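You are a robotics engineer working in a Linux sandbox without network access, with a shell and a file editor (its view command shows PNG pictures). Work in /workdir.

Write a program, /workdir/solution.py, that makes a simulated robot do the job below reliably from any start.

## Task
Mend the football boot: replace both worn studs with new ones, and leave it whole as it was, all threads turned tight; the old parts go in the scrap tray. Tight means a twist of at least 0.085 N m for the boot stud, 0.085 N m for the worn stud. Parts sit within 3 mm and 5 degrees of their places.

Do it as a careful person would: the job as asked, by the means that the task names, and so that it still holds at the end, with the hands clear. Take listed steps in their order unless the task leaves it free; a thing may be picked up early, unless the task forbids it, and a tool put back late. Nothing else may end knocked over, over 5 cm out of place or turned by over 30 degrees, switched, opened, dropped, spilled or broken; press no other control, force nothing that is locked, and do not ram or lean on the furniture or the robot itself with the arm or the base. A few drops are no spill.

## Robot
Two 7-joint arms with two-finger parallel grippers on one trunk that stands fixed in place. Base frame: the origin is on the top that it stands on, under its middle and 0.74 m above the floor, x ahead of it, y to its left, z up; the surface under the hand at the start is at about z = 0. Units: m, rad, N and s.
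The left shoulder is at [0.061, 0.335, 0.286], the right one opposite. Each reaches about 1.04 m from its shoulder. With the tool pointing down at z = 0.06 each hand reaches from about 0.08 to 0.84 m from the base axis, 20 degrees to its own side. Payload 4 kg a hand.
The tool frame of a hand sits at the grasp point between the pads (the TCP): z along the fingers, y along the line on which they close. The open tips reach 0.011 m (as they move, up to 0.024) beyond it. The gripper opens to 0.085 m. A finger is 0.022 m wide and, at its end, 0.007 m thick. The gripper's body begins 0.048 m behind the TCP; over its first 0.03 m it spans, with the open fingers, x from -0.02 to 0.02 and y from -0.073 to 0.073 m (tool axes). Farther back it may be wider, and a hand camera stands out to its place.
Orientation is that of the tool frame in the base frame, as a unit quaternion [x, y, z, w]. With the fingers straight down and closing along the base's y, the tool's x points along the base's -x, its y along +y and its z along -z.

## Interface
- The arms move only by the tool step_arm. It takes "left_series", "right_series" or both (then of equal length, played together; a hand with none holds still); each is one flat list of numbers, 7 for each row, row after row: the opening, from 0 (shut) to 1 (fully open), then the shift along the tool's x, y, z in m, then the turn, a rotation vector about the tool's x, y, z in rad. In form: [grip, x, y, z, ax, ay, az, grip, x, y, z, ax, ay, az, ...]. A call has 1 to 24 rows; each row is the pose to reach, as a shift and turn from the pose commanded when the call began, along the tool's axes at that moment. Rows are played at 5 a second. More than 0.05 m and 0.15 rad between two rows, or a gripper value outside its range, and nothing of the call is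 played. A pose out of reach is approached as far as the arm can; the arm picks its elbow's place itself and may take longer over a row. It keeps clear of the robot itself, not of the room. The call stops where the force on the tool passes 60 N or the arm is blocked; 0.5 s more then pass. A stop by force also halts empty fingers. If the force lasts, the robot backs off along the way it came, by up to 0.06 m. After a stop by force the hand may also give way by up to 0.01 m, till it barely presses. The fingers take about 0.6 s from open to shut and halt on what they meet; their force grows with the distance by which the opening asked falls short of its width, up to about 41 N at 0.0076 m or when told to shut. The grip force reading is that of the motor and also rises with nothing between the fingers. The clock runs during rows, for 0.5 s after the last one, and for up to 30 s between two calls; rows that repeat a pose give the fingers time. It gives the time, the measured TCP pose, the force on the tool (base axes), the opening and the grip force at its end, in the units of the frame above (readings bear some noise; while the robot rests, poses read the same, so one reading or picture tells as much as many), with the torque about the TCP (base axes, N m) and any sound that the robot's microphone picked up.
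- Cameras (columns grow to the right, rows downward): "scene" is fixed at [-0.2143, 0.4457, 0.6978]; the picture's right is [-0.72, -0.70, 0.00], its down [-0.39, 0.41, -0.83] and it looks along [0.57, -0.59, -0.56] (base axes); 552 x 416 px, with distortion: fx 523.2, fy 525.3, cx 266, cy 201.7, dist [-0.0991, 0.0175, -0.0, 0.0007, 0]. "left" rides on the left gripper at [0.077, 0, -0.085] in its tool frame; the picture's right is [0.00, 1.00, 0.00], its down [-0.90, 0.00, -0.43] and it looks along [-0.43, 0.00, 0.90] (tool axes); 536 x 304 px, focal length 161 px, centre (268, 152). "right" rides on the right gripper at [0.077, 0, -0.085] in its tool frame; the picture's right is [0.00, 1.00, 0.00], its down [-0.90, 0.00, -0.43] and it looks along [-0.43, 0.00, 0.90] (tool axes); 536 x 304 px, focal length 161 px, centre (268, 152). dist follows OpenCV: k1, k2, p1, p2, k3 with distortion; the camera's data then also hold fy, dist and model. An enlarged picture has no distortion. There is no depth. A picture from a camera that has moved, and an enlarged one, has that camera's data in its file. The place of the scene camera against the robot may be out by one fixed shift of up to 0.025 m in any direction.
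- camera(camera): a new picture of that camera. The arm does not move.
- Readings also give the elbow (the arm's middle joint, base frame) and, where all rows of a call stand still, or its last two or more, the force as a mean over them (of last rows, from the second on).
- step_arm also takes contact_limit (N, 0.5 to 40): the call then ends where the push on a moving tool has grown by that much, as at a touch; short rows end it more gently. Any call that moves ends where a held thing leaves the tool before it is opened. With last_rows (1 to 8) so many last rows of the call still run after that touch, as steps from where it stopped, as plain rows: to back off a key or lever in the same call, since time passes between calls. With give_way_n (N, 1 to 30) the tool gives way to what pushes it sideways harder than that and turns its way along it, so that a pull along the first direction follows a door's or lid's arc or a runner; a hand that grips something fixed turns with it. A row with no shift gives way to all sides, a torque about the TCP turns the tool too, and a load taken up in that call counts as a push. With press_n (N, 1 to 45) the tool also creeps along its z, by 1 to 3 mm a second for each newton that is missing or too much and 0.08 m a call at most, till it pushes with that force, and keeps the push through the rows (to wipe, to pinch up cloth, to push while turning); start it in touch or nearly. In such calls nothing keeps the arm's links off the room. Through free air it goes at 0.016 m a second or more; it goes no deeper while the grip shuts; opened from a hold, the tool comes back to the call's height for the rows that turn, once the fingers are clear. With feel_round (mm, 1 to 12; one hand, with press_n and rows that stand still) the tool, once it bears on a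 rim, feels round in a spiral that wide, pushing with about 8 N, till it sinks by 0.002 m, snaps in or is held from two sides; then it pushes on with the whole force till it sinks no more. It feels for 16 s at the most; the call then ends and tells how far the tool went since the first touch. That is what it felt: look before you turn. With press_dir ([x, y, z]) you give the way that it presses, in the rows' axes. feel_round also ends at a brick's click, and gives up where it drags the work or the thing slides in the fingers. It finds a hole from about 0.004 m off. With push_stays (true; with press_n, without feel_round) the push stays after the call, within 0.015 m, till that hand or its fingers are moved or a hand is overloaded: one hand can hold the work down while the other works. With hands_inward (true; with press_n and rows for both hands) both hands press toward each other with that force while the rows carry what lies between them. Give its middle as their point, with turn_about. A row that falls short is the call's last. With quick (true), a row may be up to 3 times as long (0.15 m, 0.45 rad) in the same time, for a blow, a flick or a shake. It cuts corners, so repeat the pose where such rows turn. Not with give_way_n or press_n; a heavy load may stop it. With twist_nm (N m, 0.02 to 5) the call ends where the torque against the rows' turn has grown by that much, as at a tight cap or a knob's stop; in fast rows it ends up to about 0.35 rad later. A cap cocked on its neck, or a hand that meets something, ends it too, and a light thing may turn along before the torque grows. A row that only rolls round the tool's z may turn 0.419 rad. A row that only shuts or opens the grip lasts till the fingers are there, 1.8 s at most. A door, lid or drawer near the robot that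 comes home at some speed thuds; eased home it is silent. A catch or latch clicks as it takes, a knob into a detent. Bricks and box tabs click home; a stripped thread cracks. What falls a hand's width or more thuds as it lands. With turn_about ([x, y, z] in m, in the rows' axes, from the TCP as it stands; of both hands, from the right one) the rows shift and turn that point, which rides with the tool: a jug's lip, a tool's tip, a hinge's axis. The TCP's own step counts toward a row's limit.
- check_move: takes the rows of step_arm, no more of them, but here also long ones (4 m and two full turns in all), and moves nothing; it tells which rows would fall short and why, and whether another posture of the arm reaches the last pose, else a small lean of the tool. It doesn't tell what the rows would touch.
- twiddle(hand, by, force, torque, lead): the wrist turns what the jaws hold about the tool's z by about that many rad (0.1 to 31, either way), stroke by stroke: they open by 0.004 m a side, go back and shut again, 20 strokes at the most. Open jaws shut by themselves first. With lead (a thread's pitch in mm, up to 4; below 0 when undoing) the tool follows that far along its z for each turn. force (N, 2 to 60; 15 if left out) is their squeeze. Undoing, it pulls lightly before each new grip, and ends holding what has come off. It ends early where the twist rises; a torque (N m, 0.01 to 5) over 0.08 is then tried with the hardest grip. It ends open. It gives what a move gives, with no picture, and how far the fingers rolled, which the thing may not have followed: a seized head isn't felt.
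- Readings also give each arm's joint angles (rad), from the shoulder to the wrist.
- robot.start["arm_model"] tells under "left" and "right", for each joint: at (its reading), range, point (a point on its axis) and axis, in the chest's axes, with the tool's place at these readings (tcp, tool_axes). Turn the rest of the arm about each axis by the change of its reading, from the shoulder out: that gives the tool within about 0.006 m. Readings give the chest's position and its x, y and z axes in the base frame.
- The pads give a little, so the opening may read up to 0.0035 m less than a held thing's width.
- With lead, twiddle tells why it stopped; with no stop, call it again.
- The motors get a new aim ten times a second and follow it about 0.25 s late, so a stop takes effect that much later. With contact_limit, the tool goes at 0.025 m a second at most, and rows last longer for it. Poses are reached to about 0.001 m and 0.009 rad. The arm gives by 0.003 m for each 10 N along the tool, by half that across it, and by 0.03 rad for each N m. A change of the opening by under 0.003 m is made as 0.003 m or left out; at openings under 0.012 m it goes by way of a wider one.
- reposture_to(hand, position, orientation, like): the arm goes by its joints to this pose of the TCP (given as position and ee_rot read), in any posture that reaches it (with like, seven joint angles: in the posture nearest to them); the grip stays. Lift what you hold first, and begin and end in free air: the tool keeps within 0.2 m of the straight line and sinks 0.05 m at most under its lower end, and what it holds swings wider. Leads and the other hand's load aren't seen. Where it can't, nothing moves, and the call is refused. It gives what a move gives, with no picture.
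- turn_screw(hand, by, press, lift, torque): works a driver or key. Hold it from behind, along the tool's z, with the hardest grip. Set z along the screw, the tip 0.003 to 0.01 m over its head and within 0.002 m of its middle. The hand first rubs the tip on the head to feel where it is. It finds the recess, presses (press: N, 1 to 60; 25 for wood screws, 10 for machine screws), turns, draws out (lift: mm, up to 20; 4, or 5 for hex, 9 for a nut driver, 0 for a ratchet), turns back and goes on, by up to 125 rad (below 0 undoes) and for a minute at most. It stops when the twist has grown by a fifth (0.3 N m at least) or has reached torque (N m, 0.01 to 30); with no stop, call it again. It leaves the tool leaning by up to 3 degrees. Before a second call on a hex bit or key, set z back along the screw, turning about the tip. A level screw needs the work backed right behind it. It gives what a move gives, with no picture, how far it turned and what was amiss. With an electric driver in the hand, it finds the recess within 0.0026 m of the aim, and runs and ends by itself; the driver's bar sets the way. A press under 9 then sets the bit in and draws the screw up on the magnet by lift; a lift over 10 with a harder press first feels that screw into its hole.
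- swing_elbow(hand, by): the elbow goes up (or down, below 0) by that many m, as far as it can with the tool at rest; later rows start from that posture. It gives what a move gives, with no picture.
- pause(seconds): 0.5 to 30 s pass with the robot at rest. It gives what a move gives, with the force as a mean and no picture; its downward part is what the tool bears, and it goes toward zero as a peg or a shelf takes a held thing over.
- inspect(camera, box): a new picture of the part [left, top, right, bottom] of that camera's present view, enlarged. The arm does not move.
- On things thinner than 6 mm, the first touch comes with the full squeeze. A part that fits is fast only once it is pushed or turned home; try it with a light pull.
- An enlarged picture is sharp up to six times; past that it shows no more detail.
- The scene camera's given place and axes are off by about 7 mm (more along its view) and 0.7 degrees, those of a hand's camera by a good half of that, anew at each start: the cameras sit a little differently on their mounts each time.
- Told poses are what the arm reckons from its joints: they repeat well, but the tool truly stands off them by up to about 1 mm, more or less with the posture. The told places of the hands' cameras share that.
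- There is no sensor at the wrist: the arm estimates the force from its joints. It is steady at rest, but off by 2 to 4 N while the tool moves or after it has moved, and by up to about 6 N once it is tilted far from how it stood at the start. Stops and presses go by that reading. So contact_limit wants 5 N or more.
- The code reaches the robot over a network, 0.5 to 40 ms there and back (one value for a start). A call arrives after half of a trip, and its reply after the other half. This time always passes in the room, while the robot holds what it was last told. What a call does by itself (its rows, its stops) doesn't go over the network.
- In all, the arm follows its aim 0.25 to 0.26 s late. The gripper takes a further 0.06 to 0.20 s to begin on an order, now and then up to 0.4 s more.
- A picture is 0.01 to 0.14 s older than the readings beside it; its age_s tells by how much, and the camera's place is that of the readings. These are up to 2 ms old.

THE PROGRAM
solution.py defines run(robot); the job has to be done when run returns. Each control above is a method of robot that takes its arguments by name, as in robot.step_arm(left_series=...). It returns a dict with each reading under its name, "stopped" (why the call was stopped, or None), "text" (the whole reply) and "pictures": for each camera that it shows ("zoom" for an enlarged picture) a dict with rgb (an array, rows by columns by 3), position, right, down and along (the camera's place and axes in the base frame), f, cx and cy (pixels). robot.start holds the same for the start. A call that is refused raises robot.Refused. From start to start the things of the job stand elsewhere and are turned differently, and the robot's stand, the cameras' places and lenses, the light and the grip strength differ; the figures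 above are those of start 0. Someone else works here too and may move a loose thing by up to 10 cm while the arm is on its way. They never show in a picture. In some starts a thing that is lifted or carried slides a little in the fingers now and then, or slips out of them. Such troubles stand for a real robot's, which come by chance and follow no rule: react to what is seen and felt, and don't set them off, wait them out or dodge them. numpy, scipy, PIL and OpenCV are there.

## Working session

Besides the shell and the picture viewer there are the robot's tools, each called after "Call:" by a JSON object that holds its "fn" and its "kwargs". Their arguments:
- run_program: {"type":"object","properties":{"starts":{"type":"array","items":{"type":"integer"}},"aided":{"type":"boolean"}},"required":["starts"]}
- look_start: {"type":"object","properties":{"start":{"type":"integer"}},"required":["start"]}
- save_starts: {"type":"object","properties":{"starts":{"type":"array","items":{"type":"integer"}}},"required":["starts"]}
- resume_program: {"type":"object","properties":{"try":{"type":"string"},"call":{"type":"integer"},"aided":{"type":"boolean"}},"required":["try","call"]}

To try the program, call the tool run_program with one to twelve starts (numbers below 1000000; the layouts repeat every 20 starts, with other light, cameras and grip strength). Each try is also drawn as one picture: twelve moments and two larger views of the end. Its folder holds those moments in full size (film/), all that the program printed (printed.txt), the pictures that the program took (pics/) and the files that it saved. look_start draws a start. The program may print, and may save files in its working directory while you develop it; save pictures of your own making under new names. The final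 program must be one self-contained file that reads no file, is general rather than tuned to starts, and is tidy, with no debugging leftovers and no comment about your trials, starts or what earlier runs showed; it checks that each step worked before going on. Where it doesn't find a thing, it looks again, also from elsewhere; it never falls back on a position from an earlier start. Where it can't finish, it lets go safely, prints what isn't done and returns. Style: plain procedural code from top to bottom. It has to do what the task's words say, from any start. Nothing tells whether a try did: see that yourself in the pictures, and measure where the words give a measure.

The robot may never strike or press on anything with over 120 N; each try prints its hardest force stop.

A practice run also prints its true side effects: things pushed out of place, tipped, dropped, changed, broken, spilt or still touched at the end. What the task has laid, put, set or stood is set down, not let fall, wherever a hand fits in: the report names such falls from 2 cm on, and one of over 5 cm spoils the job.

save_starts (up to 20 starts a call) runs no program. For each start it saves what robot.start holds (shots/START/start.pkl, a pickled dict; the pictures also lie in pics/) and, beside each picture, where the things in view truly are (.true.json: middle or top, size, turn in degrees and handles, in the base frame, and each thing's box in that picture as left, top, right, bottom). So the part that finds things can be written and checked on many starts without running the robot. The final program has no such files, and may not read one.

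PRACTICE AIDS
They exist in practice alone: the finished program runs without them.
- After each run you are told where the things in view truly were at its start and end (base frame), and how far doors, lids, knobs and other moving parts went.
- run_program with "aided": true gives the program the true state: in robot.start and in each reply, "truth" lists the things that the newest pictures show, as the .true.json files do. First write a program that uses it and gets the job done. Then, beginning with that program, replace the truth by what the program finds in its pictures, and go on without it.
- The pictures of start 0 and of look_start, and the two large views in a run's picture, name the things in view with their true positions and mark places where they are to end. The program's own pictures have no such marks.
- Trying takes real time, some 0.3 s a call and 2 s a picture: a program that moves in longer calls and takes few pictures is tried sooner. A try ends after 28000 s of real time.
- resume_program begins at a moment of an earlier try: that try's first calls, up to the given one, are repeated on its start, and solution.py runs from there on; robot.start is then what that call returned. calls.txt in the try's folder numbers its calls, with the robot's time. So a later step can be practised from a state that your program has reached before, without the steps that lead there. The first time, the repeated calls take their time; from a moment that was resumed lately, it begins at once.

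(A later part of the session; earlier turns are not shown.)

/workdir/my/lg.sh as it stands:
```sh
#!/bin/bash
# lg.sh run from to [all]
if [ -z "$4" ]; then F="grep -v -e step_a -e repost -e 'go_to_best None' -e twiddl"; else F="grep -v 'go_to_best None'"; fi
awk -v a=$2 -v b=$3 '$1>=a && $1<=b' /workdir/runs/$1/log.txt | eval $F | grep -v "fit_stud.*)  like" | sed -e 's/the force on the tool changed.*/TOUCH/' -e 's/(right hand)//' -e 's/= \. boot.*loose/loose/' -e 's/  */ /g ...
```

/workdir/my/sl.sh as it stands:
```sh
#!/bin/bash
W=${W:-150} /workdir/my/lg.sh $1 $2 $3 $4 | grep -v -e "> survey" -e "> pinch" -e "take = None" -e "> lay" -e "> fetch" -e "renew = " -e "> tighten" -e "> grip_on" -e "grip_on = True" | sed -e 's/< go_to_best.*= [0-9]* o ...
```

Call:
{"fn": "run_program", "kwargs": {"starts": [89,97,94,86], "aided": true}}

```text
start 89: the program ran to its end; ended at 1104 s after 331 calls; force stops 0; side effects: none; picture: runs/036_start89/film.png
truly, at the start (base frame, m): boot stud middle [0.385, -0.154, 0.008], turned 31.0 degrees; boot stud middle [0.322, 0.154, 0.13], turned 180.0 degrees; boot stud middle [0.274, 0.022, 0.13], turned 180.0 degrees; boot stud middle [0.232, 0.124, 0.008], turned 81.0 degrees; boot stud middle [0.273, -0.031, 0.13], turned 180.0 degrees; boot stud middle [0.331, -0.031, 0.13], turned 180.0 degrees; worn stud middle [0.283, 0.154, 0.127], turned 180.0 degrees; worn stud middle [0.335, 0.022, 0.127], turned 180.0 degrees; scrap tin top [0.275, 0.295, 0.004], turned -90.0 degrees; scrap tray middle [0.275, 0.295, 0.014], turned -90.0 degrees; stud chart middle [0.581, -0.049, 0.133], turned -100.0 degrees; stud holder middle [0.285, -0.165, 0.011], turned -90.0 degrees
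truly, at the end (base frame, m): boot stud middle [0.283, 0.154, 0.13], turned 131.0 degrees; boot stud middle [0.322, 0.154, 0.13], turned 180.0 degrees; boot stud middle [0.274, 0.022, 0.13], turned 180.0 degrees; boot stud middle [0.335, 0.022, 0.13], turned 34.0 degrees; boot stud middle [0.273, -0.031, 0.13], turned 180.0 degrees; boot stud middle [0.331, -0.031, 0.13], turned 180.0 degrees; worn stud middle [0.261, 0.269, 0.013], turned -180.0 degrees; worn stud middle [0.263, 0.317, 0.013], turned 180.0 degrees; scrap tin top [0.275, 0.295, 0.004], turned -90.0 degrees; stud chart middle [0.581, -0.049, 0.133], turned -100.0 degrees; stud holder middle [0.285, -0.165, 0.011], turned -90.0 degrees; scrap tray middle [0.275, 0.295, 0.014], turned -90.0 degrees

start 97: the program ran to its end; ended at 1473 s after 479 calls; force stops 0; side effects: none; picture: runs/036_start97/film.png
truly, at the start (base frame, m): boot stud middle [0.127, -0.278, 0.008], turned -63.0 degrees; boot stud middle [0.272, 0.054, 0.13], turned 180.0 degrees; boot stud middle [0.224, -0.078, 0.13], turned 180.0 degrees; boot stud middle [0.336, -0.311, 0.008], turned 102.0 degrees; boot stud middle [0.223, -0.131, 0.13], turned 180.0 degrees; boot stud middle [0.281, -0.131, 0.13], turned 180.0 degrees; worn stud middle [0.233, 0.054, 0.127], turned 180.0 degrees; worn stud middle [0.285, -0.078, 0.127], turned 180.0 degrees; scrap tin top [0.149, 0.114, 0.004], turned -123.0 degrees; stud chart middle [0.481, 0.015, 0.133], turned -91.0 degrees; stud holder middle [0.235, -0.265, 0.011], turned -90.0 degrees
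truly, at the end (base frame, m): boot stud middle [0.233, 0.054, 0.13], turned 114.0 degrees; boot stud middle [0.272, 0.054, 0.13], turned 180.0 degrees; boot stud middle [0.224, -0.078, 0.13], turned 180.0 degrees; boot stud middle [0.285, -0.078, 0.13], turned -103.0 degrees; boot stud middle [0.223, -0.131, 0.13], turned 180.0 degrees; boot stud middle [0.281, -0.131, 0.13], turned 180.0 degrees; worn stud middle [0.124, 0.097, 0.013], turned 30.0 degrees; worn stud middle [0.163, 0.133, 0.013], turned -61.0 degrees; scrap tin top [0.149, 0.114, 0.004], turned -123.0 degrees; stud chart middle [0.481, 0.015, 0.133], turned -91.0 degrees; stud holder middle [0.235, -0.265, 0.011], turned -90.0 degrees; scrap tray middle [0.149, 0.114, 0.014], turned -123.0 degrees

start 94: the program ran to its end; ended at 1005 s after 275 calls; force stops 0; side effects: none; picture: runs/036_start94/film.png
truly, at the start (base frame, m): boot stud middle [0.189, 0.081, 0.008], turned 88.0 degrees; boot stud middle [0.322, 0.154, 0.13], turned 180.0 degrees; boot stud middle [0.274, 0.022, 0.13], turned 180.0 degrees; boot stud middle [0.416, 0.045, 0.008], turned 27.0 degrees; boot stud middle [0.273, -0.031, 0.13], turned 180.0 degrees; boot stud middle [0.331, -0.031, 0.13], turned 180.0 degrees; worn stud middle [0.283, 0.154, 0.127], turned 180.0 degrees; worn stud middle [0.335, 0.022, 0.127], turned 180.0 degrees; scrap tin top [0.275, 0.295, 0.004], turned -90.0 degrees; stud chart middle [0.626, 0.032, 0.133], turned -87.0 degrees; stud holder middle [0.285, -0.165, 0.011], turned -90.0 degrees; scrap tray middle [0.275, 0.295, 0.014], turned -90.0 degrees
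truly, at the end (base frame, m): boot stud middle [0.283, 0.154, 0.13], turned 71.0 degrees; boot stud middle [0.322, 0.154, 0.13], turned 180.0 degrees; boot stud middle [0.274, 0.022, 0.13], turned 180.0 degrees; boot stud middle [0.335, 0.022, 0.13], turned 122.0 degrees; boot stud middle [0.273, -0.031, 0.13], turned 180.0 degrees; boot stud middle [0.331, -0.031, 0.13], turned 180.0 degrees; worn stud middle [0.266, 0.269, 0.013], turned 180.0 degrees; worn stud middle [0.266, 0.319, 0.013], turned -90.0 degrees; scrap tin top [0.275, 0.295, 0.004], turned -90.0 degrees; stud holder middle [0.285, -0.165, 0.011], turned -90.0 degrees; stud chart middle [0.626, 0.032, 0.133], turned -87.0 degrees; scrap tray middle [0.275, 0.295, 0.014], turned -90.0 degrees

start 86: the program ran to its end; ended at 1496 s after 469 calls; force stops 0; side effects: none; picture: runs/036_start86/film.png
truly, at the start (base frame, m): boot stud middle [0.334, -0.058, 0.008], turned -67.0 degrees; boot stud middle [0.321, 0.204, 0.13], turned 180.0 degrees; boot stud middle [0.274, 0.072, 0.13], turned 180.0 degrees; boot stud middle [0.197, 0.053, 0.008], turned 45.0 degrees; boot stud middle [0.273, 0.019, 0.13], turned 180.0 degrees; boot stud middle [0.331, 0.019, 0.13], turned 180.0 degrees; worn stud middle [0.283, 0.204, 0.127], turned 180.0 degrees; worn stud middle [0.335, 0.072, 0.127], turned 180.0 degrees; scrap tin top [0.406, 0.252, 0.004], turned -80.0 degrees; stud holder middle [0.294, -0.032, 0.011], turned -54.0 degrees; stud chart middle [0.614, -0.012, 0.133], turned -89.0 degrees; scrap tray middle [0.406, 0.252, 0.014], turned -80.0 degrees
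truly, at the end (base frame, m): boot stud middle [0.283, 0.204, 0.13], turned 172.0 degrees; boot stud middle [0.321, 0.204, 0.13], turned 180.0 degrees; boot stud middle [0.274, 0.072, 0.13], turned 180.0 degrees; boot stud middle [0.335, 0.072, 0.13], turned -144.0 degrees; boot stud middle [0.273, 0.019, 0.13], turned 180.0 degrees; boot stud middle [0.331, 0.019, 0.13], turned 180.0 degrees; worn stud middle [0.389, 0.272, 0.013], turned 0.0 degrees; worn stud middle [0.399, 0.224, 0.013], turned 31.0 degrees; scrap tin top [0.406, 0.252, 0.004], turned -80.0 degrees; scrap tray middle [0.406, 0.252, 0.014], turned -80.0 degrees; stud holder middle [0.294, -0.032, 0.011], turned -54.0 degrees; stud chart middle [0.614, -0.012, 0.133], turned -89.0 degrees
```

```bash
cd /workdir; for r in runs/036_*; do echo $r R$(grep -c REFUSED $r/log.txt) drag$(grep -c "> drag" $r/log.txt) take$(grep -c "> take" $r/log.txt) lay$(grep -c "> lay" $r/log.txt) st$(grep -c "> start_thread" $r/log.txt) un$(grep -c "> unscrew" $r/log.txt) surv$(grep -c "> survey" $r/log.txt) minel $(grep -o "el0\.[0-9]*" $r/log.txt | sort | head -1) heard: $(grep -o "heard=.*" $r/log.txt | sort | uniq -c); awk '/> tighten/{p=1} p&&/twiddl/{printf "%s%s ", $13, ($15!=""?"T":"")} /< tighten/{p=0; printf "| "}' $r/log.txt; echo; done; awk '/> tighten/,/< tighten/' runs/036_start94/log.txt | grep twid | head -12 | cut -c1-110; my/sl.sh 036_start86 110 470 | grep "lay_in\|pinch\|take = \|survey\|drag" | cut -c1-110
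```

```text
runs/036_start86 R1 drag0 take14 lay9 st3 un2 surv4 minel el0.46 heard:
3.142 3.142 3.142 3.142 3.142 3.142 3.142 3.142 3.142 2.496T 0.017T | 3.142 3.142 3.142 3.142 3.142 3.142 3.142 3.142 3.142 1.676T 0.035T | 
runs/036_start89 R0 drag0 take7 lay4 st2 un2 surv4 minel el0.47 heard:
3.142 3.142 3.142 3.142 3.142 3.142 3.142 3.142 3.142 1.676T 0.017T | 3.142 3.142 3.142 3.142 3.142 3.142 3.142 3.142 3.142 1.676T 0.035T | 
runs/036_start94 R0 drag0 take5 lay3 st2 un2 surv3 minel el0.45 heard:
3.142 3.142 3.142 3.142 3.142 3.142 3.142 3.142 3.142 2.496T 0.017T | 3.142 3.142 3.142 3.142 3.142 3.142 3.142 3.142 3.142 2.077T 0.017T | 
runs/036_start97 R0 drag1 take19 lay9 st2 un2 surv4 minel el0.47 heard:
3.142 3.142 3.142 3.142 3.142 3.142 3.142 3.142 3.142 1.658T 0.035T | 3.142 3.142 3.142 3.142 3.142 3.142 3.142 3.142 3.142 2.094T 0.384T | 
176  600    - twiddl 282.9 154.1 153.8 g27.6 F [0.1, -0.7, -0.9] 3.142 el0.61  
178  611    - twiddl 283.2 154.1 153.3 g27.6 F [-0.1, -0.1, -0.3] 3.142 el0.62  
180  625    - twiddl 283.5 153.9 152.8 g27.6 F [-0.1, 0.1, -0.1] 3.142 el0.62  
182  638    - twiddl 282.7 154.0 153.1 g27.6 F [-0.3, 0.6, -1.0] 3.142 el0.62  
184  650    - twiddl 283.7 153.9 152.0 g27.6 F [0.3, -0.7, -1.3] 3.142 el0.61  
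186  663    - twiddl 281.6 153.7 152.2 g27.6 F [0.3, -0.3, -1.3] 3.142 el0.61  
188  676    - twiddl 284.0 153.4 152.1 g26.4 F [-1.3, 1.0, -0.3] 3.142 el0.61  
190  688    - twiddl 281.8 154.5 151.6 g26.4 F [-0.2, -0.4, -0.3] 3.142 el0.61  
192  701    - twiddl 284.6 153.9 151.3 g27.6 F [0.6, 0.2, -1.4] 3.142 el0.62  
194  721    - twiddl 283.4 154.3 151.2 g26.8 F [-0.5, 1.9, -0.9] 2.496 el0.55  the twist at the wrist rose to 
196  734    - twiddl 283.8 154.3 151.4 g25.2 F [0.3, 0.6, 0.1] 0.017 el0.47  the twist at the wrist rose to th
253  867    - twiddl 335.4 20.7 153.0 g27.6 F [-0.5, 1.7, -0.3] 3.142 el0.66  
116 490 < survey loose P(195.5 53.2 8.0 h118 l-54) P(334.9 -56.7 8.0 h22 l-0) P(398.5 223.9 12.0 h-60 l-90) P(
127 512 < take = P(194.1 55.6 8.0 h134 l-0) 
135 537 < pinch = None held P(-1.1 0.0 18.9 h-180 l-5)
143 561 < lay_in_the_open = P(200.0 -90.0 8.0 h140 l-0) 
152 580 < pinch = None held P(5.1 0.0 18.7 h0 l40)
160 606 < lay_in_the_open = P(350.0 -120.0 8.0 h160 l-50) 
170 624 < pinch = None held P(-3.8 -0.0 20.1 h90 l-0)
178 648 < lay_in_the_open = P(440.0 -90.0 8.0 h0 l-0) 
187 665 < pinch = None held P(3.1 0.0 21.0 h180 l3)
196 692 < lay_in_the_open = P(410.0 -180.0 8.0 h-80 l-50) 
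205 708 < pinch = None held P(2.9 0.0 21.0 h-2 l89)
253 816 < lay_in_the_open = P(410.0 -0.0 8.0 h100 l-50) 
270 847 < survey loose P(361.9 -125.4 8.0 h160 l12) P(411.2 15.9 8.0 h-70 l-0) P(398.5 223.9 12.0 h-60 l-90) P
279 868 < pinch = None held P(-4.0 -0.0 18.0 h0 l-7)
287 898 < lay_in_the_open = P(410.0 -270.0 8.0 h80 l-50) 
298 921 < pinch = None held P(2.3 0.0 21.1 h3 l89)
352 1126 < survey loose P(412.6 16.6 8.0 h4 l-54) P(398.5 223.9 12.0 h-60 l-90) P(388.2 272.2 12.0 h-32 l-90)
355 1137 < take = P(410.5 13.8 8.0 h-76 l12) 
363 1154 < pinch = None held P(4.7 0.0 19.5 h180 l-37)
371 1181 < lay_in_the_open = P(290.0 -180.0 8.0 h-60 l-0) 
381 1203 < pinch = None held P(-4.7 -0.0 19.2 h-180 l28)
389 1227 < lay_in_the_open = P(200.0 -180.0 8.0 h-60 l-0) 
398 1242 < pinch = None held P(5.4 0.0 21.2 h-180 l3)
408 1274 < lay_in_the_open = P(260.0 -270.0 8.0 h-80 l-50) 
412 1282 < take = P(261.4 -273.3 8.0 h-56 l-54) 
420 1298 < pinch = None held P(2.1 -0.0 20.7 h-8 l89)
```

```bash
cd /workdir; my/lg.sh 036_start86 196 272 all | cut -c1-125; echo; my/sl.sh 036_start97 110 420 | grep "lay_in\|pinch\|take = \|survey\|drag\|G room" | cut -c1-90 | head -64
```

```text
196 692 - step_a 424.3 -264.8 93.4 g27.9 F [0.6, -0.5, 0.1] 
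196 692 < lay_in_the_open = P(410.0 -180.0 8.0 h-80 l-50) 
197 692 < fit_stud new [0.4100 -0.1800 0.0080] = (P(407.6 -170.2 8.0 h104 l-54),0.463) TRUE boot [0.407, -0.163, 0.008] y-170
197 692 > take P(407.6 -170.2 8.0 h104 l-54) new
198 696 - repost 423.9 -235.0 108.6 g27.9 F [-0.8, -2.5, 0.4] 
198 696 < go_to_best [0.4076 -0.1702 0.0080] . = 1736 of 3456 room 34 tool P(409.9 -179.5 27.0 h104 l55) q [-0.2 0.6 0. 2. -0
199 696 < fit_stud new [0.4076 -0.1702 0.0080] = (P(407.5 -169.3 8.0 h106 l-54),0.558) TRUE boot [0.407, -0.163, 0.008] y-170
200 698 - step_a 423.7 -234.0 109.6 g27.9 F [-0.3, -3.1, -1.1] 
201 701 - step_a 413.1 -195.9 51.5 g27.9 F [1.2, -2.8, -0.8] 
202 701 < fit_stud new [0.4075 -0.1693 0.0080] = (P(408.0 -170.3 8.0 h106 l-54),0.530) TRUE boot [0.407, -0.163, 0.008] y-170
202 701 > pinch P(410.3 -179.6 27.0 h104 l55) P(408.0 -170.3 8.0 h106 l-54)
203 704 - step_a 411.3 -181.8 31.6 g27.9 F [0.9, -1.5, 0.0] 
204 706 - step_a 410.5 -179.6 26.9 g27.9 F [0.5, -1.3, -0.1] 
205 708 - step_a 410.5 -179.6 26.8 g18.4 F [0.5, -1.3, -0.2] 
205 708 < pinch = None held P(2.9 0.0 21.0 h-2 l89)
206 708 - step_a 411.1 -181.7 33.1 g18.4 F [-0.2, -0.8, -1.4] 
207 713 - step_a 423.4 -235.9 109.5 g18.4 F [1.4, -2.4, -0.2] 
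207 713 < take = None 
207 713 < fetch = True 
207 713 > start_thread [0.3336 0.0722 0.1280]
208 714 - repost 423.1 -237.6 189.4 g18.4 F [1.4, -2.2, 0.3] 
209 717 - repost 401.1 -101.5 176.4 g18.4 F [1.1, -1.4, -0.2] 
210 719 - repost 332.6 68.8 192.8 g18.4 F [1.2, -1.7, -0.9] 
210 719 < go_to_best [0.3336 0.0722 0.1320] = 26 of 36 room 18 tool P(330.7 70.6 153.0 h-152 l89) q [ 0.9 0.5 -0. 1.6 0. 1. 0
211 721 - step_a 333.0 68.6 161.9 g18.4 F [0.7, -1.6, -0.7] 
212 722 - step_a 333.1 69.5 160.4 g18.4 F [0.2, -3.0, 2.1] 
213 724 - step_a 334.2 72.3 158.1 g18.4 F [0.3, -1.7, -1.5] stopped in row 9 : TOUCH
214 727 - step_a 334.4 72.6 155.7 g16.0 F [3.2, -4.6, 7.6] 
215 729 - step_a 331.6 74.2 160.6 g16.0 F [1.8, -0.6, -1.8] 
216 732 - step_a 332.6 66.2 162.5 g16.0 F [0.2, 0.0, -1.4] 
217 733 - step_a 332.3 66.3 157.8 g16.0 F [-1.3, -0.1, -2.0] 
218 734 - step_a 332.5 65.8 156.5 g16.0 F [-0.1, -0.1, -0.5] stopped in row 6 : TOUCH
219 737 - step_a 332.6 66.2 156.1 g16.0 F [1.1, -4.4, 6.7] 
220 740 - step_a 330.7 66.8 161.7 g16.0 F [1.2, -2.9, -1.5] 
221 742 - step_a 333.2 72.0 162.0 g16.0 F [0.5, -1.1, -0.9] 
222 743 - step_a 333.1 72.4 157.2 g16.0 F [0.0, -1.6, -0.4] 
223 745 - step_a 334.1 72.6 155.3 g16.0 F [1.1, -1.6, 0.7] stopped in row 8 : TOUCH
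224 748 - step_a 334.2 72.6 155.3 g16.0 F [4.5, -3.4, 6.4] 
225 750 - step_a 331.4 73.9 159.7 g16.0 F [1.0, -1.7, -1.4] 
226 753 - step_a 335.9 68.7 162.0 g16.0 F [2.2, -0.3, -1.4] 
227 754 - step_a 335.4 67.9 158.1 g16.0 F [1.3, -1.8, -0.4] 
228 756 - step_a 335.7 68.6 156.6 g16.0 F [0.9, -1.8, 0.0] stopped in row 8 : TOUCH
229 759 - step_a 336.0 69.1 156.6 g16.0 F [1.9, -2.7, 6.9] 
230 761 - step_a 333.6 69.6 161.2 g16.0 F [0.5, -1.6, -2.3] 
231 764 - step_a 329.9 69.0 161.9 g16.0 F [0.7, -1.2, -1.0] 
232 765 - step_a 329.6 70.1 157.7 g16.0 F [0.8, -1.1, 0.4] 
233 767 - step_a 329.8 69.8 156.2 g16.0 F [0.4, -1.2, 1.0] stopped in row 7 : TOUCH
234 769 - step_a 330.3 70.8 156.4 g16.0 F [3.3, -2.8, 5.4] 
235 772 - step_a 327.6 71.2 161.7 g16.0 F [1.4, -0.4, -1.2] 
236 775 - step_a 332.1 63.2 161.5 g16.0 F [0.4, -1.3, -2.1] 
237 775 - step_a 331.9 63.2 158.5 g16.0 F [0.3, -1.4, -1.5] 
238 777 - step_a 332.2 62.7 155.9 g16.0 F [-1.5, -1.0, -1.0] stopped in row 8 : TOUCH
239 780 - step_a 331.2 63.2 155.8 g16.0 F [-0.9, -6.2, 7.7] 
240 782 - step_a 329.2 64.7 161.2 g16.0 F [-0.8, -1.3, -1.4] 
241 785 - step_a 334.5 74.2 161.5 g16.0 F [-0.3, -2.1, -1.1] 
242 786 - step_a 334.2 75.6 157.7 g16.0 F [0.1, -2.8, -1.2] 
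243 788 - step_a 334.1 75.4 155.6 g16.0 F [0.1, -2.0, -1.5] stopped in row 8 : TOUCH
244 791 - step_a 334.9 74.9 155.6 g16.0 F [3.1, -7.6, 6.9] 
245 793 - step_a 331.7 77.5 159.9 g16.0 F [0.8, -1.8, -1.5] 
246 794 - step_a 332.1 76.8 200.3 g16.0 F [-0.5, -1.4, -1.6] 
246 794 < start_thread = False 
246 794 > lay_in_the_open
247 801 - repost 423.2 -72.7 263.8 g16.0 F [0.2, -0.4, -1.4] 
248 803 - repost 422.6 -72.6 103.3 g16.0 F [1.9, -1.2, 0.4] 
248 803 < go_to_best [0.1400 -0.4200 0.0080] . = 5168 of 6588 room 25 tool P(412.0 -10.7 26.2 h99 l51) q [ 0.2 0.6 0. 2. -1. 
249 807 - step_a 412.5 -11.0 34.7 g16.0 F [0.2, -2.2, 0.4] 
250 810 - step_a 412.2 -11.0 27.4 g16.0 F [0.2, -2.5, 0.6] stopped in row 12 : TOUCH
251 812 - step_a 411.8 -10.4 27.3 g27.6 F [0.6, -1.9, 0.2] 
252 812 - step_a 412.3 -13.5 33.0 g27.6 F [0.2, -2.4, -0.3] 
253 816 - step_a 423.1 -73.2 104.2 g27.6 F [0.4, -0.8, 0.8] 
253 816 < lay_in_the_open = P(410.0 -0.0 8.0 h100 l-50) 
253 816 > fetch new
253 816 > survey . new 0.025
254 821 - repost 282.0 -8.8 259.9 g27.6 F [1.0, -1.6, -1.1] 
255 826 - repost 223.0 -80.0 419.5 g27.6 F [0.2, -2.1, -2.2] 
256 828 - repost 230.5 -79.5 339.7 g27.6 F [0.1, -1.5, -0.5] 
257 829 - step_a 230.1 -79.6 339.7 g85.1 F [-0.4, -2.1, -1.0] 
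259 829 < fit_stud new [0.3620 -0.1240 0.0080] = (P(361.9 -125.4 8.0 h160 l12),0.463) TRUE boot [0.366, -0.127, 0.008] y70.0 
261 836 - repost 250.5 100.1 340.0 g85.1 F [0.5, -1.3, -1.4] 
263 836 < fit_stud new [0.4140 0.0140 0.0080] = (P(411.2 15.9 8.0 h-70 l-0),0.435) TRUE boot [0.411, 0.016, 0.008] y174.0 t10
264 841 - repost 369.9 -60.4 340.0 g85.1 F [0.7, -0.5, -3.0] 
269 847 - repost 279.4 -270.7 340.3 g85.1 F [0.4, -1.6, -0.3] 
270 847 < survey loose P(361.9 -125.4 8.0 h160 l12) P(411.2 15.9 8.0 h-70 l-0) P(398.5 223.9 12.0 h-60 l-90) P(388.2 272.2 12
270 847 > take P(361.9 -125.4 8.0 h160 l12) new
271 852 - step_a 279.6 -270.3 340.2 g28.3 F [0.6, -1.4, -0.3] 
272 856 - repost 376.0 -131.0 125.9 g28.3 F [0.1, -1.8, -0.4] 
272 856 < go_to_best [0.3619 -0.1254 0.0080] . = 1770 of 3456 room 40 tool P(368.1 -127.7 26.5 h160 l85) q [ 0.5 0.4 -0. 2. -

119 505 < survey loose P(127.6 -275.2 8.0 h26 l-0) P(330.9 -311.2 8.0 h-168 l-0) P(122.2 9
122 518 G room 15 tool P(339.7 -309.3 26.5 h-168 l50) q [ 0.1 0.9 -0. 1.5 0.1 1.5 0. ]
130 533 G room 8 tool P(132.4 -275.5 27.0 h-174 l55) q [ 0.2 0.5 -0. 2.3 -0.1 1. -0.1]
138 546 < pinch = None held P(6.3 -0.0 18.2 h-180 l-35)
141 556 G room 17 tool P(350.9 -305.2 26.5 h100 l55) q [-0.6 0.6 0. 2. -0.5 1. -0.4]
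146 569 < lay_in_the_open = P(350.0 -300.0 8.0 h-80 l-0) 
148 574 G room 32 tool P(350.7 -304.0 26.9 h110 l80) q [-0.1 0.3 0. 2.2 -0.3 0.7 -0.9]
155 585 < pinch = None held P(0.3 0.0 18.5 h180 l-10)
158 593 G room 40 tool P(410.6 -363.0 26.3 h100 l80) q [-0.3 0.4 0. 2. -0.2 0.8 -0.9]
163 605 < lay_in_the_open = P(410.0 -360.0 8.0 h-80 l-0) 
165 609 G room 41 tool P(409.9 -360.4 26.8 h96 l85) q [-0.2 0.4 0. 2.1 -0.1 0.7 -1.2]
170 617 < pinch = None 
173 621 < take = P(409.9 -357.8 8.0 h-82 l12) 
174 626 G room 40 tool P(408.7 -349.3 26.3 h98 l85) q [ 0. 0.4 -0. 2.1 0.1 0.7 -1.6]
179 634 < pinch = None 
182 638 < take = P(409.5 -358.6 8.0 h-86 l12) 
183 642 G room 41 tool P(409.6 -360.2 27.6 h94 l80) q [ 0.1 0.4 0. 2.1 0.3 0.7 -1.8]
189 651 < pinch = None 
192 656 < take = P(409.3 -358.6 8.0 h-84 l12) 
192 656 > drag P(409.3 -358.6 8.0 h-84 l12)
193 658 < drag = False 
195 664 G room 29 tool P(408.9 -355.1 27.4 h96 l65) q [ 0.4 0.5 0. 2.1 0.6 0.8 -2.3]
200 672 < pinch = None 
203 676 < take = P(409.6 -357.6 8.0 h-88 l-0) 
204 680 G room 20 tool P(409.3 -349.7 27.4 h92 l65) q [ 0.4 0.5 0. 2. 0.5 0.8 -2.4]
209 688 < pinch = None 
212 692 < take = P(409.3 -358.3 8.0 h-82 l-0) 
214 708 G room 18 tool P(408.2 -350.2 27.0 h-82 l75) q [0.3 0.4 0. 2.1 0.4 0.7 1.2]
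219 716 < pinch = None 
222 721 < take = P(409.9 -358.8 8.0 h-86 l12) 
242 745 < survey loose P(411.2 -356.1 8.0 h-2 l-54) P(374.6 -355.1 8.0 h-170 l12) P(122.2 
244 758 G room 21 tool P(412.2 -356.1 27.0 h178 l90) q [-0.1 0.4 0. 2.1 -0. 0.7 0. ]
245 758 < take = P(409.4 -358.2 8.0 h-88 l12) 
246 761 G room 18 tool P(410.3 -355.9 25.0 h-178 l90) q [-0.1 0.4 -0. 2.1 0. 0.7 0.1]
254 774 < pinch = None held P(-0.8 0.0 15.5 h-90 l-0)
257 782 G room 30 tool P(350.9 -420.2 23.5 h170 l90) q [-0.3 0.3 0. 2.2 -0. 0.6 0.1]
262 795 < lay_in_the_open = P(350.0 -420.0 8.0 h-100 l-0) 
264 801 G room 40 tool P(350.4 -415.2 26.5 h-98 l80) q [-0.1 0.3 -0. 2.2 0.3 0.6 1.2]
271 812 < pinch = None held P(-5.3 -0.0 19.7 h0 l-2)
274 822 G room 14 tool P(469.2 -415.4 27.9 h-80 l88) q [-0.3 0.5 -0. 1.9 -0. 0.8 2. ]
279 836 < lay_in_the_open = P(470.0 -420.0 8.0 h-80 l-0) 
281 842 G room 21 tool P(466.5 -410.7 27.4 h-80 l65) q [ 0.2 0.5 -0. 2. 0.7 0.8 1. ]
288 853 < pinch = None held P(0.7 -0.0 20.6 h0 l25)
292 866 G room 34 tool P(288.4 -369.2 26.4 h-100 l65) q [-0.8 0.4 -0. 2.3 -0.5 0.8 2.6]
297 879 < lay_in_the_open = P(290.0 -360.0 8.0 h-100 l-50) 
300 889 G room 17 tool P(289.6 -352.7 27.7 h-100 l60) q [0.6 0.4 0. 2.2 0.5 0.9 0.4]
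307 900 < pinch = None held P(1.6 -0.0 21.1 h-5 l84)
311 912 G room 15 tool P(227.6 55.8 152.8 h155 l84) q [ 1.2 0.3 -0. 1.9 0.1 0.9 -0.9]
319 927 G room 16 tool P(231.0 54.2 150.0 h165 l90) q [ 1.1 0.4 -0. 1.8 -0. 1. -1.4]
359 1100 < survey loose P(375.5 -354.4 8.0 h-168 l12) P(122.2 96.9 12.0 h-120 l-90) P(161.
361 1111 G room 41 tool P(374.5 -354.6 27.0 h12 l90) q [-0.1 0.3 0. 2.2 -0. 0.6 -2.8]
368 1123 < pinch = None held P(-0.9 -0.0 19.2 h-180 l-12)
371 1136 G room 36 tool P(410.6 -364.9 26.6 h100 l78) q [-0.3 0.4 0. 2. -0.3 0.8 -0.9]
376 1150 < lay_in_the_open = P(410.0 -360.0 8.0 h-80 l-0) 
378 1154 G room 22 tool P(409.3 -357.9 27.6 h102 l70) q [-0.4 0.5 -0. 1.9 -0.3 0.9 -0.7]
385 1165 < pinch = None held P(4.9 -0.0 18.9 h-180 l-32)
388 1174 G room 28 tool P(350.8 -305.7 26.6 h100 l58) q [-0.5 0.5 0. 2.1 -0.5 1. -0.5]
393 1187 < lay_in_the_open = P(350.0 -300.0 8.0 h-80 l-0) 
395 1192 G room 30 tool P(349.9 -303.4 26.9 h100 l80) q [-0.1 0.3 0. 2.2 -0.3 0.7 -1. ]
402 1204 < pinch = None held P(0.9 0.0 18.5 h-180 l-10)
405 1212 G room 31 tool P(350.3 -302.3 26.4 h100 l80) q [-0.1 0.3 0. 2.2 -0.3 0.7 -1. ]
410 1226 < lay_in_the_open = P(350.0 -300.0 8.0 h-80 l-0) 
412 1234 G room 15 tool P(347.2 -292.3 27.0 h100 l55) q [ 0.8 0.6 0. 2.1 0.6 1. -2.7]
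419 1246 < pinch = None held P(-2.1 0.0 20.7 h180 l35)
```

```bash
cd /workdir; ls; ls my; wc -l my/main.py; sed -n 1,330p my/main.py
```

```text
__pycache__
d2
data
m.png
my
pics
runs
shots
solution.py
start0
all_left_0.png
all_left_1.png
all_right_0.png
all_right_1.png
all_scene_0.png
all_scene_1.png
base.py
dev.py
e1.py
e2.py
e3.py
e4.py
e5.py
e6.py
e7.py
ed.py
gaps.py
kin.py
lg.sh
m.png
main.py
main_v1.py
main_v2.py
main_v3.py
main_v4.py
main_v5.py
meas.py
mk.sh
mont.py
mounts.pk
mounts2.pk
off.py
p1.py
p2.py
p3.py
p4.py
plan.png
plan.py
resume.py
sl.sh
t1.py
t10.py
t11.py
t12.py
t13.py
t14.py
t15.py
t16.py
t17.py
t18.py
t19.py
t2.py
t20.py
t21.py
t22.py
t23.py
t24.py
t25.py
t26.py
t27.py
t28.py
t29.py
t3.py
t30.py
t31.py
t4.py
t5.py
t6.py
t7.py
t8.py
t9.py
tail.py
truth.pk
truthtab.py
x1.py
x2.py
x3.py
x4.py
x5.py
x6.py
x7.py
x8.py
970 my/main.py
"""Mend the football boot: the worn studs go into the scrap tray and new ones are screwed in.

The left arm is parked; the right arm and its hand camera do the work. Lengths are in m, angles in
rad, poses are 4 x 4 matrices in the base frame, and the bench is the level z = 0.
"""
import itertools

import cv2
import numpy as np
from scipy.optimize import least_squares, minimize
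from scipy.spatial.transform import Rotation

UP = np.array([0.0, 0.0, 1.0])

# A stud is a pin, a hexagon and a cone: (from, to, radius, radius, sides) along its axis, from the hexagon's middle.
PIN, HEXAGON = (-0.0087, -0.004, 0.002, 0.002, 12), (-0.004, 0.004, 0.0092, 0.0092, 6)
STUD_PARTS = {"new": (PIN, HEXAGON, (0.004, 0.0134, 0.008, 0.0046, 18)), "worn": (PIN, HEXAGON, (0.004, 0.008, 0.008, 0.0065, 18))}
LYING, SEATED, STARTED = 0.008, 0.128, 0.132  # heights of the hexagon's middle
LEANS = np.radians([0, 12, -54, -90, 90])  # how far the pin points up in the ways that a stud can rest
PROPPED = np.radians(-50)  # set down like this, a stud rests on its pin and can be taken along its axis
PITCH_MM, TIGHT_NM, WORN_STUDS = 0.8, 0.17, 2
LEAST_THREAD, MOST_STROKES = 24, 18  # the turn that a stud makes before it seats, and the half turns that it may take

# Solids are upright prisms in their thing's own axes: (x, y, half length, half width, corner radius, bottom, top).
SOLE = [(-0.001, -0.090, 0.046, 0.048, 0.045, 0.068, 0.118), (0.001, -0.045, 0.049, 0.060, 0.048, 0.050, 0.118),
        (0, 0.050, 0.039, 0.089, 0.036, 0.040, 0.118)]
STAND = [(0, 0.066, 0.054, 0.075, 0, 0, 0.016), (0, 0.078, 0.025, 0.025, 0.025, 0, 0.05)]
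BOLTS = [(x, y) for x in (-0.042, 0.042) for y in (0.003, 0.127)]
SOCKETS = [(-0.019, 0.104), (0.0195, 0.104), (-0.028, -0.028), (0.033, -0.028), (-0.029, -0.081), (0.029, -0.081)]
TRAY = [(0, 0, 0.065, 0.05, 0.01, 0, 0.004)]
TRAY_WALLS = [(x, 0, 0.002, 0.05, 0, 0, 0.028) for x in (-0.063, 0.063)] + [(0, y, 0.065, 0.002, 0, 0, 0.028) for y in (-0.048, 0.048)]
HOLDER = [(0, 0, 0.03, 0.06, 0, 0, 0.022)]
CHART = [(0, 0, 0.21, 0.097 - 0.0155 * i, 0, 0, 0.0445 * (i + 1)) for i in range(6)]
UNSEEN = [(0.6, 0, 0.35, 0.5, 0, 0, 0.27)]
ROOM = [(0, 0, 2, 2, 0, -1, 0), (0, 1.02, 2, 0.5, 0, 0, 1), (0, -1.05, 2, 0.5, 0, 0, 0.2), (1.05, 0, 0.5, 2, 0, 0, 0.09), (1.18, 0, 0.5, 2, 0, 0, 1.5),
        (0, 0, 0.055, 0.055, 0.055, 0, 0.1), (-0.02, 0, 0.103, 0.03, 0, 0.075, 0.105), (-0.015, 0, 0.035, 0.025, 0.02, 0.1, 0.2),
        (-0.055, 0, 0.05, 0.025, 0.02, 0.2, 0.6), (0.06, -0.33, 0.055, 0.055, 0.055, 0, 0.34), (0.06, 0.33, 0.055, 0.055, 0.055, 0, 0.34)]
PARKED_ARM = [(0.04, 0.33, 0.08, 0.07, 0.06, 0, 0.8)]
PARKING = [0, -0.2, 0, 0.9, 0, 0.9]
BENCH = (0.0, -0.46), (0.78, 0.46)

# Tints are (log red/green, log blue/green, log green), each less that of the bench's paint: (lowest, highest).
WHITE, RED = ((0.1, 0.12, 0), (0.32, 0.4, 3)), ((0.7, -1, -3), (3, 1, 3))
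BROWN, PAINT = ((0.28, -0.25, -3), (0.62, 0.12, 3)), ((-0.12, -0.1, -3), (0.12, 0.1, 3))
STUD_TINTS = {"new": (0.2, 0.27), "worn": (0.46, 0.02)}
# Each thing: the solids that give its outline, the height of that outline, its tint, and its further solids.
THINGS = {"boot": (SOLE, 0.118, WHITE, STAND), "tray": (TRAY, 0.028, RED, TRAY_WALLS),
          "holder": (HOLDER, 0.022, BROWN, []), "chart": (CHART, 0, WHITE, [])}

# The hand as balls (x, y, z, radius) in the tool's axes; the y of a finger's balls counts from its pad.
FINGER = [(side * (0.011 - radius), radius, z, radius) for side in (-1, 0, 1)
          for z, radius in ((0.022, 0.002), (0.019, 0.0035), (0.013, 0.004), (0.005, 0.006), (-0.005, 0.007), (-0.016, 0.007))]
LINKS = [(0, side * y, z, 0.016) for side in (-1, 1) for y, z in ((0.028, -0.03), (0.04, -0.048), (0.052, -0.068))]
HAND = [(0, 0, -0.066, 0.024), (-0.04, 0, -0.097, 0.021), (-0.04, 0, -0.115, 0.021), (0.083, 0, -0.1, 0.027), (0.055, 0, -0.11, 0.02),
        (0.058, -0.022, -0.156, 0.032), (0.058, 0.022, -0.156, 0.032)] + [(0, 0, -z, 0.044) for z in np.arange(0.11, 0.32, 0.04)]
FINGERTIP = np.array([0, 0, 0.024])
TIP_CORNERS = np.array([(x, y, 0.024, 1) for x in (-0.011, 0.011) for y in (-0.016, 0.016)])
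CAMERA = np.array([0.077, 0, -0.085])
WIDE, AJAR, SHUT = 0.085, 0.028, 0.0
# What is left unused at the low and the high end of each joint's range; the wrist bends one way only.
RANGE_MARGINS = np.array([(0.1, -0.1), (0.05, -0.05), (0.1, -0.1), (0.03, -0.03), (1, -1), (2.25, -0.05), (0.15, -0.15)])
STAND_OFF = np.linspace(0.1, 0, 5)

# Poses from which the bench is surveyed: (TCP, heading and tilt in degrees).
LOOKOUTS = [((0.23, -0.08, 0.34), 180, -5), ((0.25, 0.10, 0.34), 100, -8), ((0.37, -0.06, 0.34), 0, -10), ((0.28, -0.27, 0.34), -80, -5)]
OTHER_LOOKOUTS = [((0.20, -0.20, 0.32), 160, -10), ((0.27, 0.18, 0.32), 130, 0), ((0.40, 0.04, 0.33), 20, 0), ((0.36, -0.33, 0.32), -55, -12)]

known = {}


class Stuck(Exception):
    """The job cannot go on."""


# ---------------------------------------------------------------- poses and the arm's model

def pose_of(position, axes):
    pose = np.zeros(axes.shape[:-2] + (4, 4))
    pose[..., :3, :3], pose[..., :3, 3], pose[..., 3, 3] = axes, position, 1
    return pose


def tool_at(point, offset, heading, tilt):
    """Poses that bring offset (tool axes) to point, with the camera's side at heading and the fingers tilted that way."""
    heading, tilt = np.broadcast_arrays(heading, tilt)
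    angles = np.column_stack([heading.ravel(), np.full(heading.size, np.pi), tilt.ravel()])
    axes = Rotation.from_euler("ZXY", angles).as_matrix().reshape(heading.shape + (3, 3))
    return pose_of(point - (axes @ np.asarray(offset)[..., None])[..., 0], axes)


def shifted(pose, shift):
    return pose_of(pose[..., :3, 3] + shift, pose[..., :3, :3])


def raised(pose, height):
    return shifted(pose, height * UP)


def backed(pose, distance):
    return shifted(pose, -distance * pose[..., :3, 2])


def approach(poses):
    return np.stack([backed(poses, distance) for distance in STAND_OFF], -3)


def stud_at(middle, heading, lean=0):
    """Poses of a stud whose pin points towards heading, and upwards by lean."""
    heading, lean = np.broadcast_arrays(heading, lean)
    angles = np.column_stack([heading.ravel(), -lean.ravel() - np.pi / 2])
    return pose_of(middle, Rotation.from_euler("ZY", angles).as_matrix().reshape(heading.shape + (3, 3)))


def combinations(*choices):
    return [np.array(column) for column in zip(*itertools.product(*choices))]


def wrapped(angle):
    return (angle + np.pi) % (2 * np.pi) - np.pi


def arm_model():
    return known["robot"].start["arm_model"][known["hand"]]


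def forward(joints):
    """The points and axes of the seven joints, and the tool's pose, for each row of joint angles."""
    model = arm_model()
    turn, shift = np.tile(np.eye(3), (len(joints), 1, 1)), np.array(known["robot"].start["chest position"])
    points, axes = [], []
    for angle, rest, point, axis in zip(np.transpose(joints), model["at"], model["point"], model["axis"]):
        points.append(turn @ point + shift)
        axes.append(turn @ axis)
        turn = turn @ Rotation.from_rotvec(np.outer(angle - rest, axis)).as_matrix()
        shift = points[-1] - turn @ point
    return np.stack(points, 1), np.stack(axes, 1), pose_of(turn @ model["tcp"] + shift, turn @ np.transpose(model["tool_axes"]))


def inverse(poses, joints, rounds, elbow_up=False):
    """Joint angles near the given ones for these poses, and whether each pose is reached within the joints' ranges."""
    for _ in range(rounds):
        points, axes, tool = forward(joints)
        turn = Rotation.from_matrix(poses[:, :3, :3] @ tool[:, :3, :3].transpose(0, 2, 1)).as_rotvec()
        error = np.hstack([poses[:, :3, 3] - tool[:, :3, 3], 0.3 * turn])
        effect = np.concatenate([np.cross(axes, tool[:, None, :3, 3] - points), 0.3 * axes], 2)
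        effect[:, 2] *= not elbow_up
        step = (effect @ np.linalg.solve(effect.transpose(0, 2, 1) @ effect + 1e-4 * np.eye(6), error[..., None]))[..., 0]
        joints = joints + step / np.maximum(1, 2 * abs(step).max(1, keepdims=True))
    low, high = np.transpose(arm_model()["range"] + RANGE_MARGINS)
    joints = wrapped(np.where(joints[:, 5:6] < 0, joints * [1, 1, 1, 1, 1, -1, 1] + [0, 0, 0, 0, np.pi, 0, np.pi], joints))
    reached = (abs(error).max(1) < 0.001) & ((joints > low) & (joints < high)).all(1)
    return np.clip(joints, low, high), reached


# ---------------------------------------------------------------- room to move

def outside(solid, place, points):
    """Distance in plan from points to a solid of a thing that stands at place (x, y, heading); below 0 inside."""
    x, y, half_x, half_y, corner = solid[:5]
    dx, dy, cos, sin = points[..., 0] - place[0], points[..., 1] - place[1], np.cos(place[2]), np.sin(place[2])
    u, v = abs(cos * dx + sin * dy - x) - half_x + corner, abs(cos * dy - sin * dx - y) - half_y + corner
    return np.hypot(np.maximum(u, 0), np.maximum(v, 0)) + np.minimum(np.maximum(u, v), 0) - corner


def distance_to_things(points, above=-1.0, target=None):
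    """Distance from points to the nearest solid that is higher than above; a stud at target does not count."""
    solids = [(solid, (0, 0, 0)) for solid in ROOM + PARKED_ARM + ([] if "chart" in known["places"] else UNSEEN)]
    for name, place in known["places"].items():
        solids += [(solid, place) for solid in THINGS[name][0] + THINGS[name][3]]
    for x, y, z in known["sockets"] + [stud[:3, 3] for studs in known["loose"].values() for stud in studs]:
        if target is None or np.hypot(x - target[0], y - target[1]) > 0.012:
            solids.append(((x, y, 0.01, 0.01, 0.01, z - 0.008, z + 0.012), (0, 0, 0)))
    nearest = np.full(points.shape[:-1], 1.0)
    for solid, place in solids:
        if solid[6] > above:
            over = np.maximum(solid[5] - points[..., 2], points[..., 2] - solid[6])
            nearest = np.minimum(nearest, np.hypot(np.maximum(outside(solid, place, points), 0), np.maximum(over, 0)))
    return nearest


def finger_balls(gap):
    return np.array([(x, side * (gap / 2 + y), z, radius) for x, y, z, radius in FINGER for side in (-1, 1)])


def room(joints, gap=AJAR, target=None):
    """The least distance from the arm to anything, for each row of joint angles.

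    With a target, the stud there does not count, and the fingers may come near what it rests on.
    """
    points, _, tool = forward(joints)
    share = np.linspace(0, 1, 6)[:, None]
    least = distance_to_things(points[:, 3:4] * (1 - share) + points[:, 5:6] * share).min(1) - 0.052
    for balls, above in ((finger_balls(gap), -1 if target is None else target[2] - 0.007), (np.array(LINKS + HAND), -1)):
        middles = balls[:, :3] @ tool[:, :3, :3].transpose(0, 2, 1) + tool[:, None, :3, 3]
        least = np.minimum(least, (distance_to_things(middles, above, target) - balls[:, 3]).min(1))
    return least


def in_sight(eyes, point):
    line = np.linspace(point, eyes, 100)
    return distance_to_things(line, point[2] - 0.007, point).min(0) > 0.005


def behind_fingers(point):
    """Whether the hand's own fingers hide this point from its camera."""
    x, y, z = (np.linalg.inv(tool_pose()) @ [*point, 1])[:3] - CAMERA
    _, aside, ahead = (CAMERA + np.linspace(-0.09, -0.064, 9)[:, None] / min(x, -1e-6) * [x, y, z]).T
    from_pad = abs(aside) - read("finger_gap") / 2
    return ((ahead < -0.015) & (abs(aside) < 0.08) | (ahead < 0.027 - 0.15 * read("finger_gap")) & (abs(from_pad - 0.006) < 0.009)).any()


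def rate(paths, target, gap=AJAR):
    """For each tool path: the arm's room along it (-1 if out of reach) and the joint angles for its first pose."""
    wrist = backed(paths[:, 0], 0.31)[:, :3, 3] - arm_model()["point"][0]
    joints = np.tile([0, 0.4, 0, 1.7, 0, 1.0, 0], (len(paths), 1))
    joints[:, 0] = np.arctan2(wrist[:, 1], wrist[:, 0])
    first, reached = inverse(paths[:, 0], joints, 25, elbow_up=True)
    least, joints = np.where(reached, 1.0, -1), first.copy()
    for poses in paths.transpose(1, 0, 2, 3):
        live = least > -0.01
        if live.any():
            joints[live], reached = inverse(poses[live], joints[live], 5)
            least[live] = np.minimum(least[live], np.where(reached, room(joints[live], gap, target), -1))
    return least, first


def route(start, goal):
    """Joint angles to pass through from start to goal, lifting the arm at either end as needed, or None."""
    def free(a, b):
        line = np.linspace(a, b, 2 + int(abs(b - a).max() / 0.04))
        from_ends = np.minimum(abs(line - start).max(1), abs(line - goal).max(1))
        return (room(line, gap) > np.minimum(margin, tightest - 0.002 + 2 * margin * from_ends)).all()

    def lifts(joints):
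        tool = forward([joints])[2][0]
        aims = [lift(tool, distance) for lift in (raised, backed) for distance in (0.08, 0.16, 0.26)]
        aims += [shifted(tool, shift) for shift in np.random.default_rng(0).normal((0, 0, 0.15), 0.08, (scatter, 3))]
        straight = inverse(np.array(aims), np.tile(joints, (len(aims), 1)), 10)[0]
        leaning = [joints - [0, back, 0, bend, 0, 0, 0] for back, bend in ((0.3, 0), (0.6, 0), (0.7, -0.3))]
        return [lift for lift in (joints, *straight, *leaning) if free(joints, lift)]

    gap = read("finger_gap")
    tightest = min(*room([start, goal], gap), 0.01)
    for margin, scatter in ((0.025, 0), (0.01, 20)):
        ways = [[start, a, b, goal] for a, b in itertools.product(lifts(start), lifts(goal))]
        for way in sorted(ways, key=lambda way: sum(step + 0.2 for step in abs(np.diff(way, axis=0)).max(1) if step > 0)):
            if free(way[1], way[2]):
                return way
    return None


# ---------------------------------------------------------------- moving

def act(control, **arguments):
    known["reading"] = getattr(known["robot"], control)(**arguments)
    return known["reading"]


def read(name, reply=None):
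    """A reading of the working hand."""
    return np.array((reply or known["reading"])[known["hand"] + "_" + name])


def tool_pose(reply=None):
    return pose_of(read("position", reply), Rotation.from_quat(read("ee_rot", reply)).as_matrix())


def play(rows, **limits):
    """Plays rows of shifts and turns at the present opening; tells why they stopped short, or None."""
    series = [float(value) for row in rows for value in (known["gap"] / WIDE, *row)]
    return act("step_arm", **{known["hand"] + "_series": series}, **limits)["stopped"]


def move(pose, step=0.02, **limits):
    """Moves the tool straight to pose; tells why it stopped short, or None."""
    change = np.linalg.inv(tool_pose()) @ pose
    change = np.concatenate([change[:3, 3], Rotation.from_matrix(change[:3, :3]).as_rotvec()])
    rows = int(np.clip(np.ceil(max(np.linalg.norm(change[:3]) / step, np.linalg.norm(change[3:]) / 0.08)), 1, 24))
    return play([change * row / rows for row in range(1, rows + 1)], **limits)


def set_gap(gap):
    if gap != known["gap"]:
        known["gap"] = gap
        play(np.zeros((3, 6)))


def roll(sixths):
    """Rolls the hand about its fingers by so many sixths of a turn; tells why it stopped short, or None."""
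    return play([(0, 0, 0, 0, 0, turn) for turn in np.linspace(0, sixths * np.pi / 3, 3 * abs(sixths) + 1)])


def holding():
    return known["gap"] == SHUT and 0.009 < read("finger_gap") < 0.025


def swing(joints):
    """Moves the arm by its joints or, where the robot refuses that, the tool along the same way; tells why it stopped short, or None."""
    pose, now = forward([joints])[2][0], read("joint angles")
    try:
        return act("reposture_to", hand=known["hand"], position=pose[:3, 3].tolist(),
                   orientation=Rotation.from_matrix(pose[:3, :3]).as_quat().tolist(), like=np.asarray(joints).tolist())["stopped"]
    except known["robot"].Refused:
        stops = (move(pose, 0.03) for pose in forward(np.linspace(now, joints, 2 + int(abs(joints - now).max() / 0.25)))[2][1:])
        return next(filter(None, stops), None)


def travel(goal):
    """Takes the arm to these joint angles by a free way; tells whether it got there."""
    for _ in range(3):
        way = route(read("joint angles"), goal)
        if way is not None:
            stages = [stage for a, b in zip(way, way[1:]) for stage in np.linspace(a, b, 1 + int(np.ceil(abs(b - a)[:6].max())))[1:]]
            if not any(swing(stage) for stage in stages):
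                return True
        elif room([read("joint angles")], read("finger_gap"))[0] > 0.02:
            break
        move(raised(backed(tool_pose(), 0.02), 0.02), contact_limit=15)
    return False


def go_to_best(paths, target, wish=0.0, least_room=0.001, gap=AJAR):
    """Travels to the start of the roomiest and nearest of these paths; gives its index, or None."""
    space, joints = rate(paths, target, gap)
    way = abs(joints - read("joint angles")).max(1)
    merit = np.minimum(space, 0.015) + 3 * np.minimum(space - 0.004, 0) - 0.001 * way + wish
    for index in [index for index in np.argsort(-merit) if space[index] >= least_room][:6]:
        if travel(joints[index]):
            return index
    return None
```

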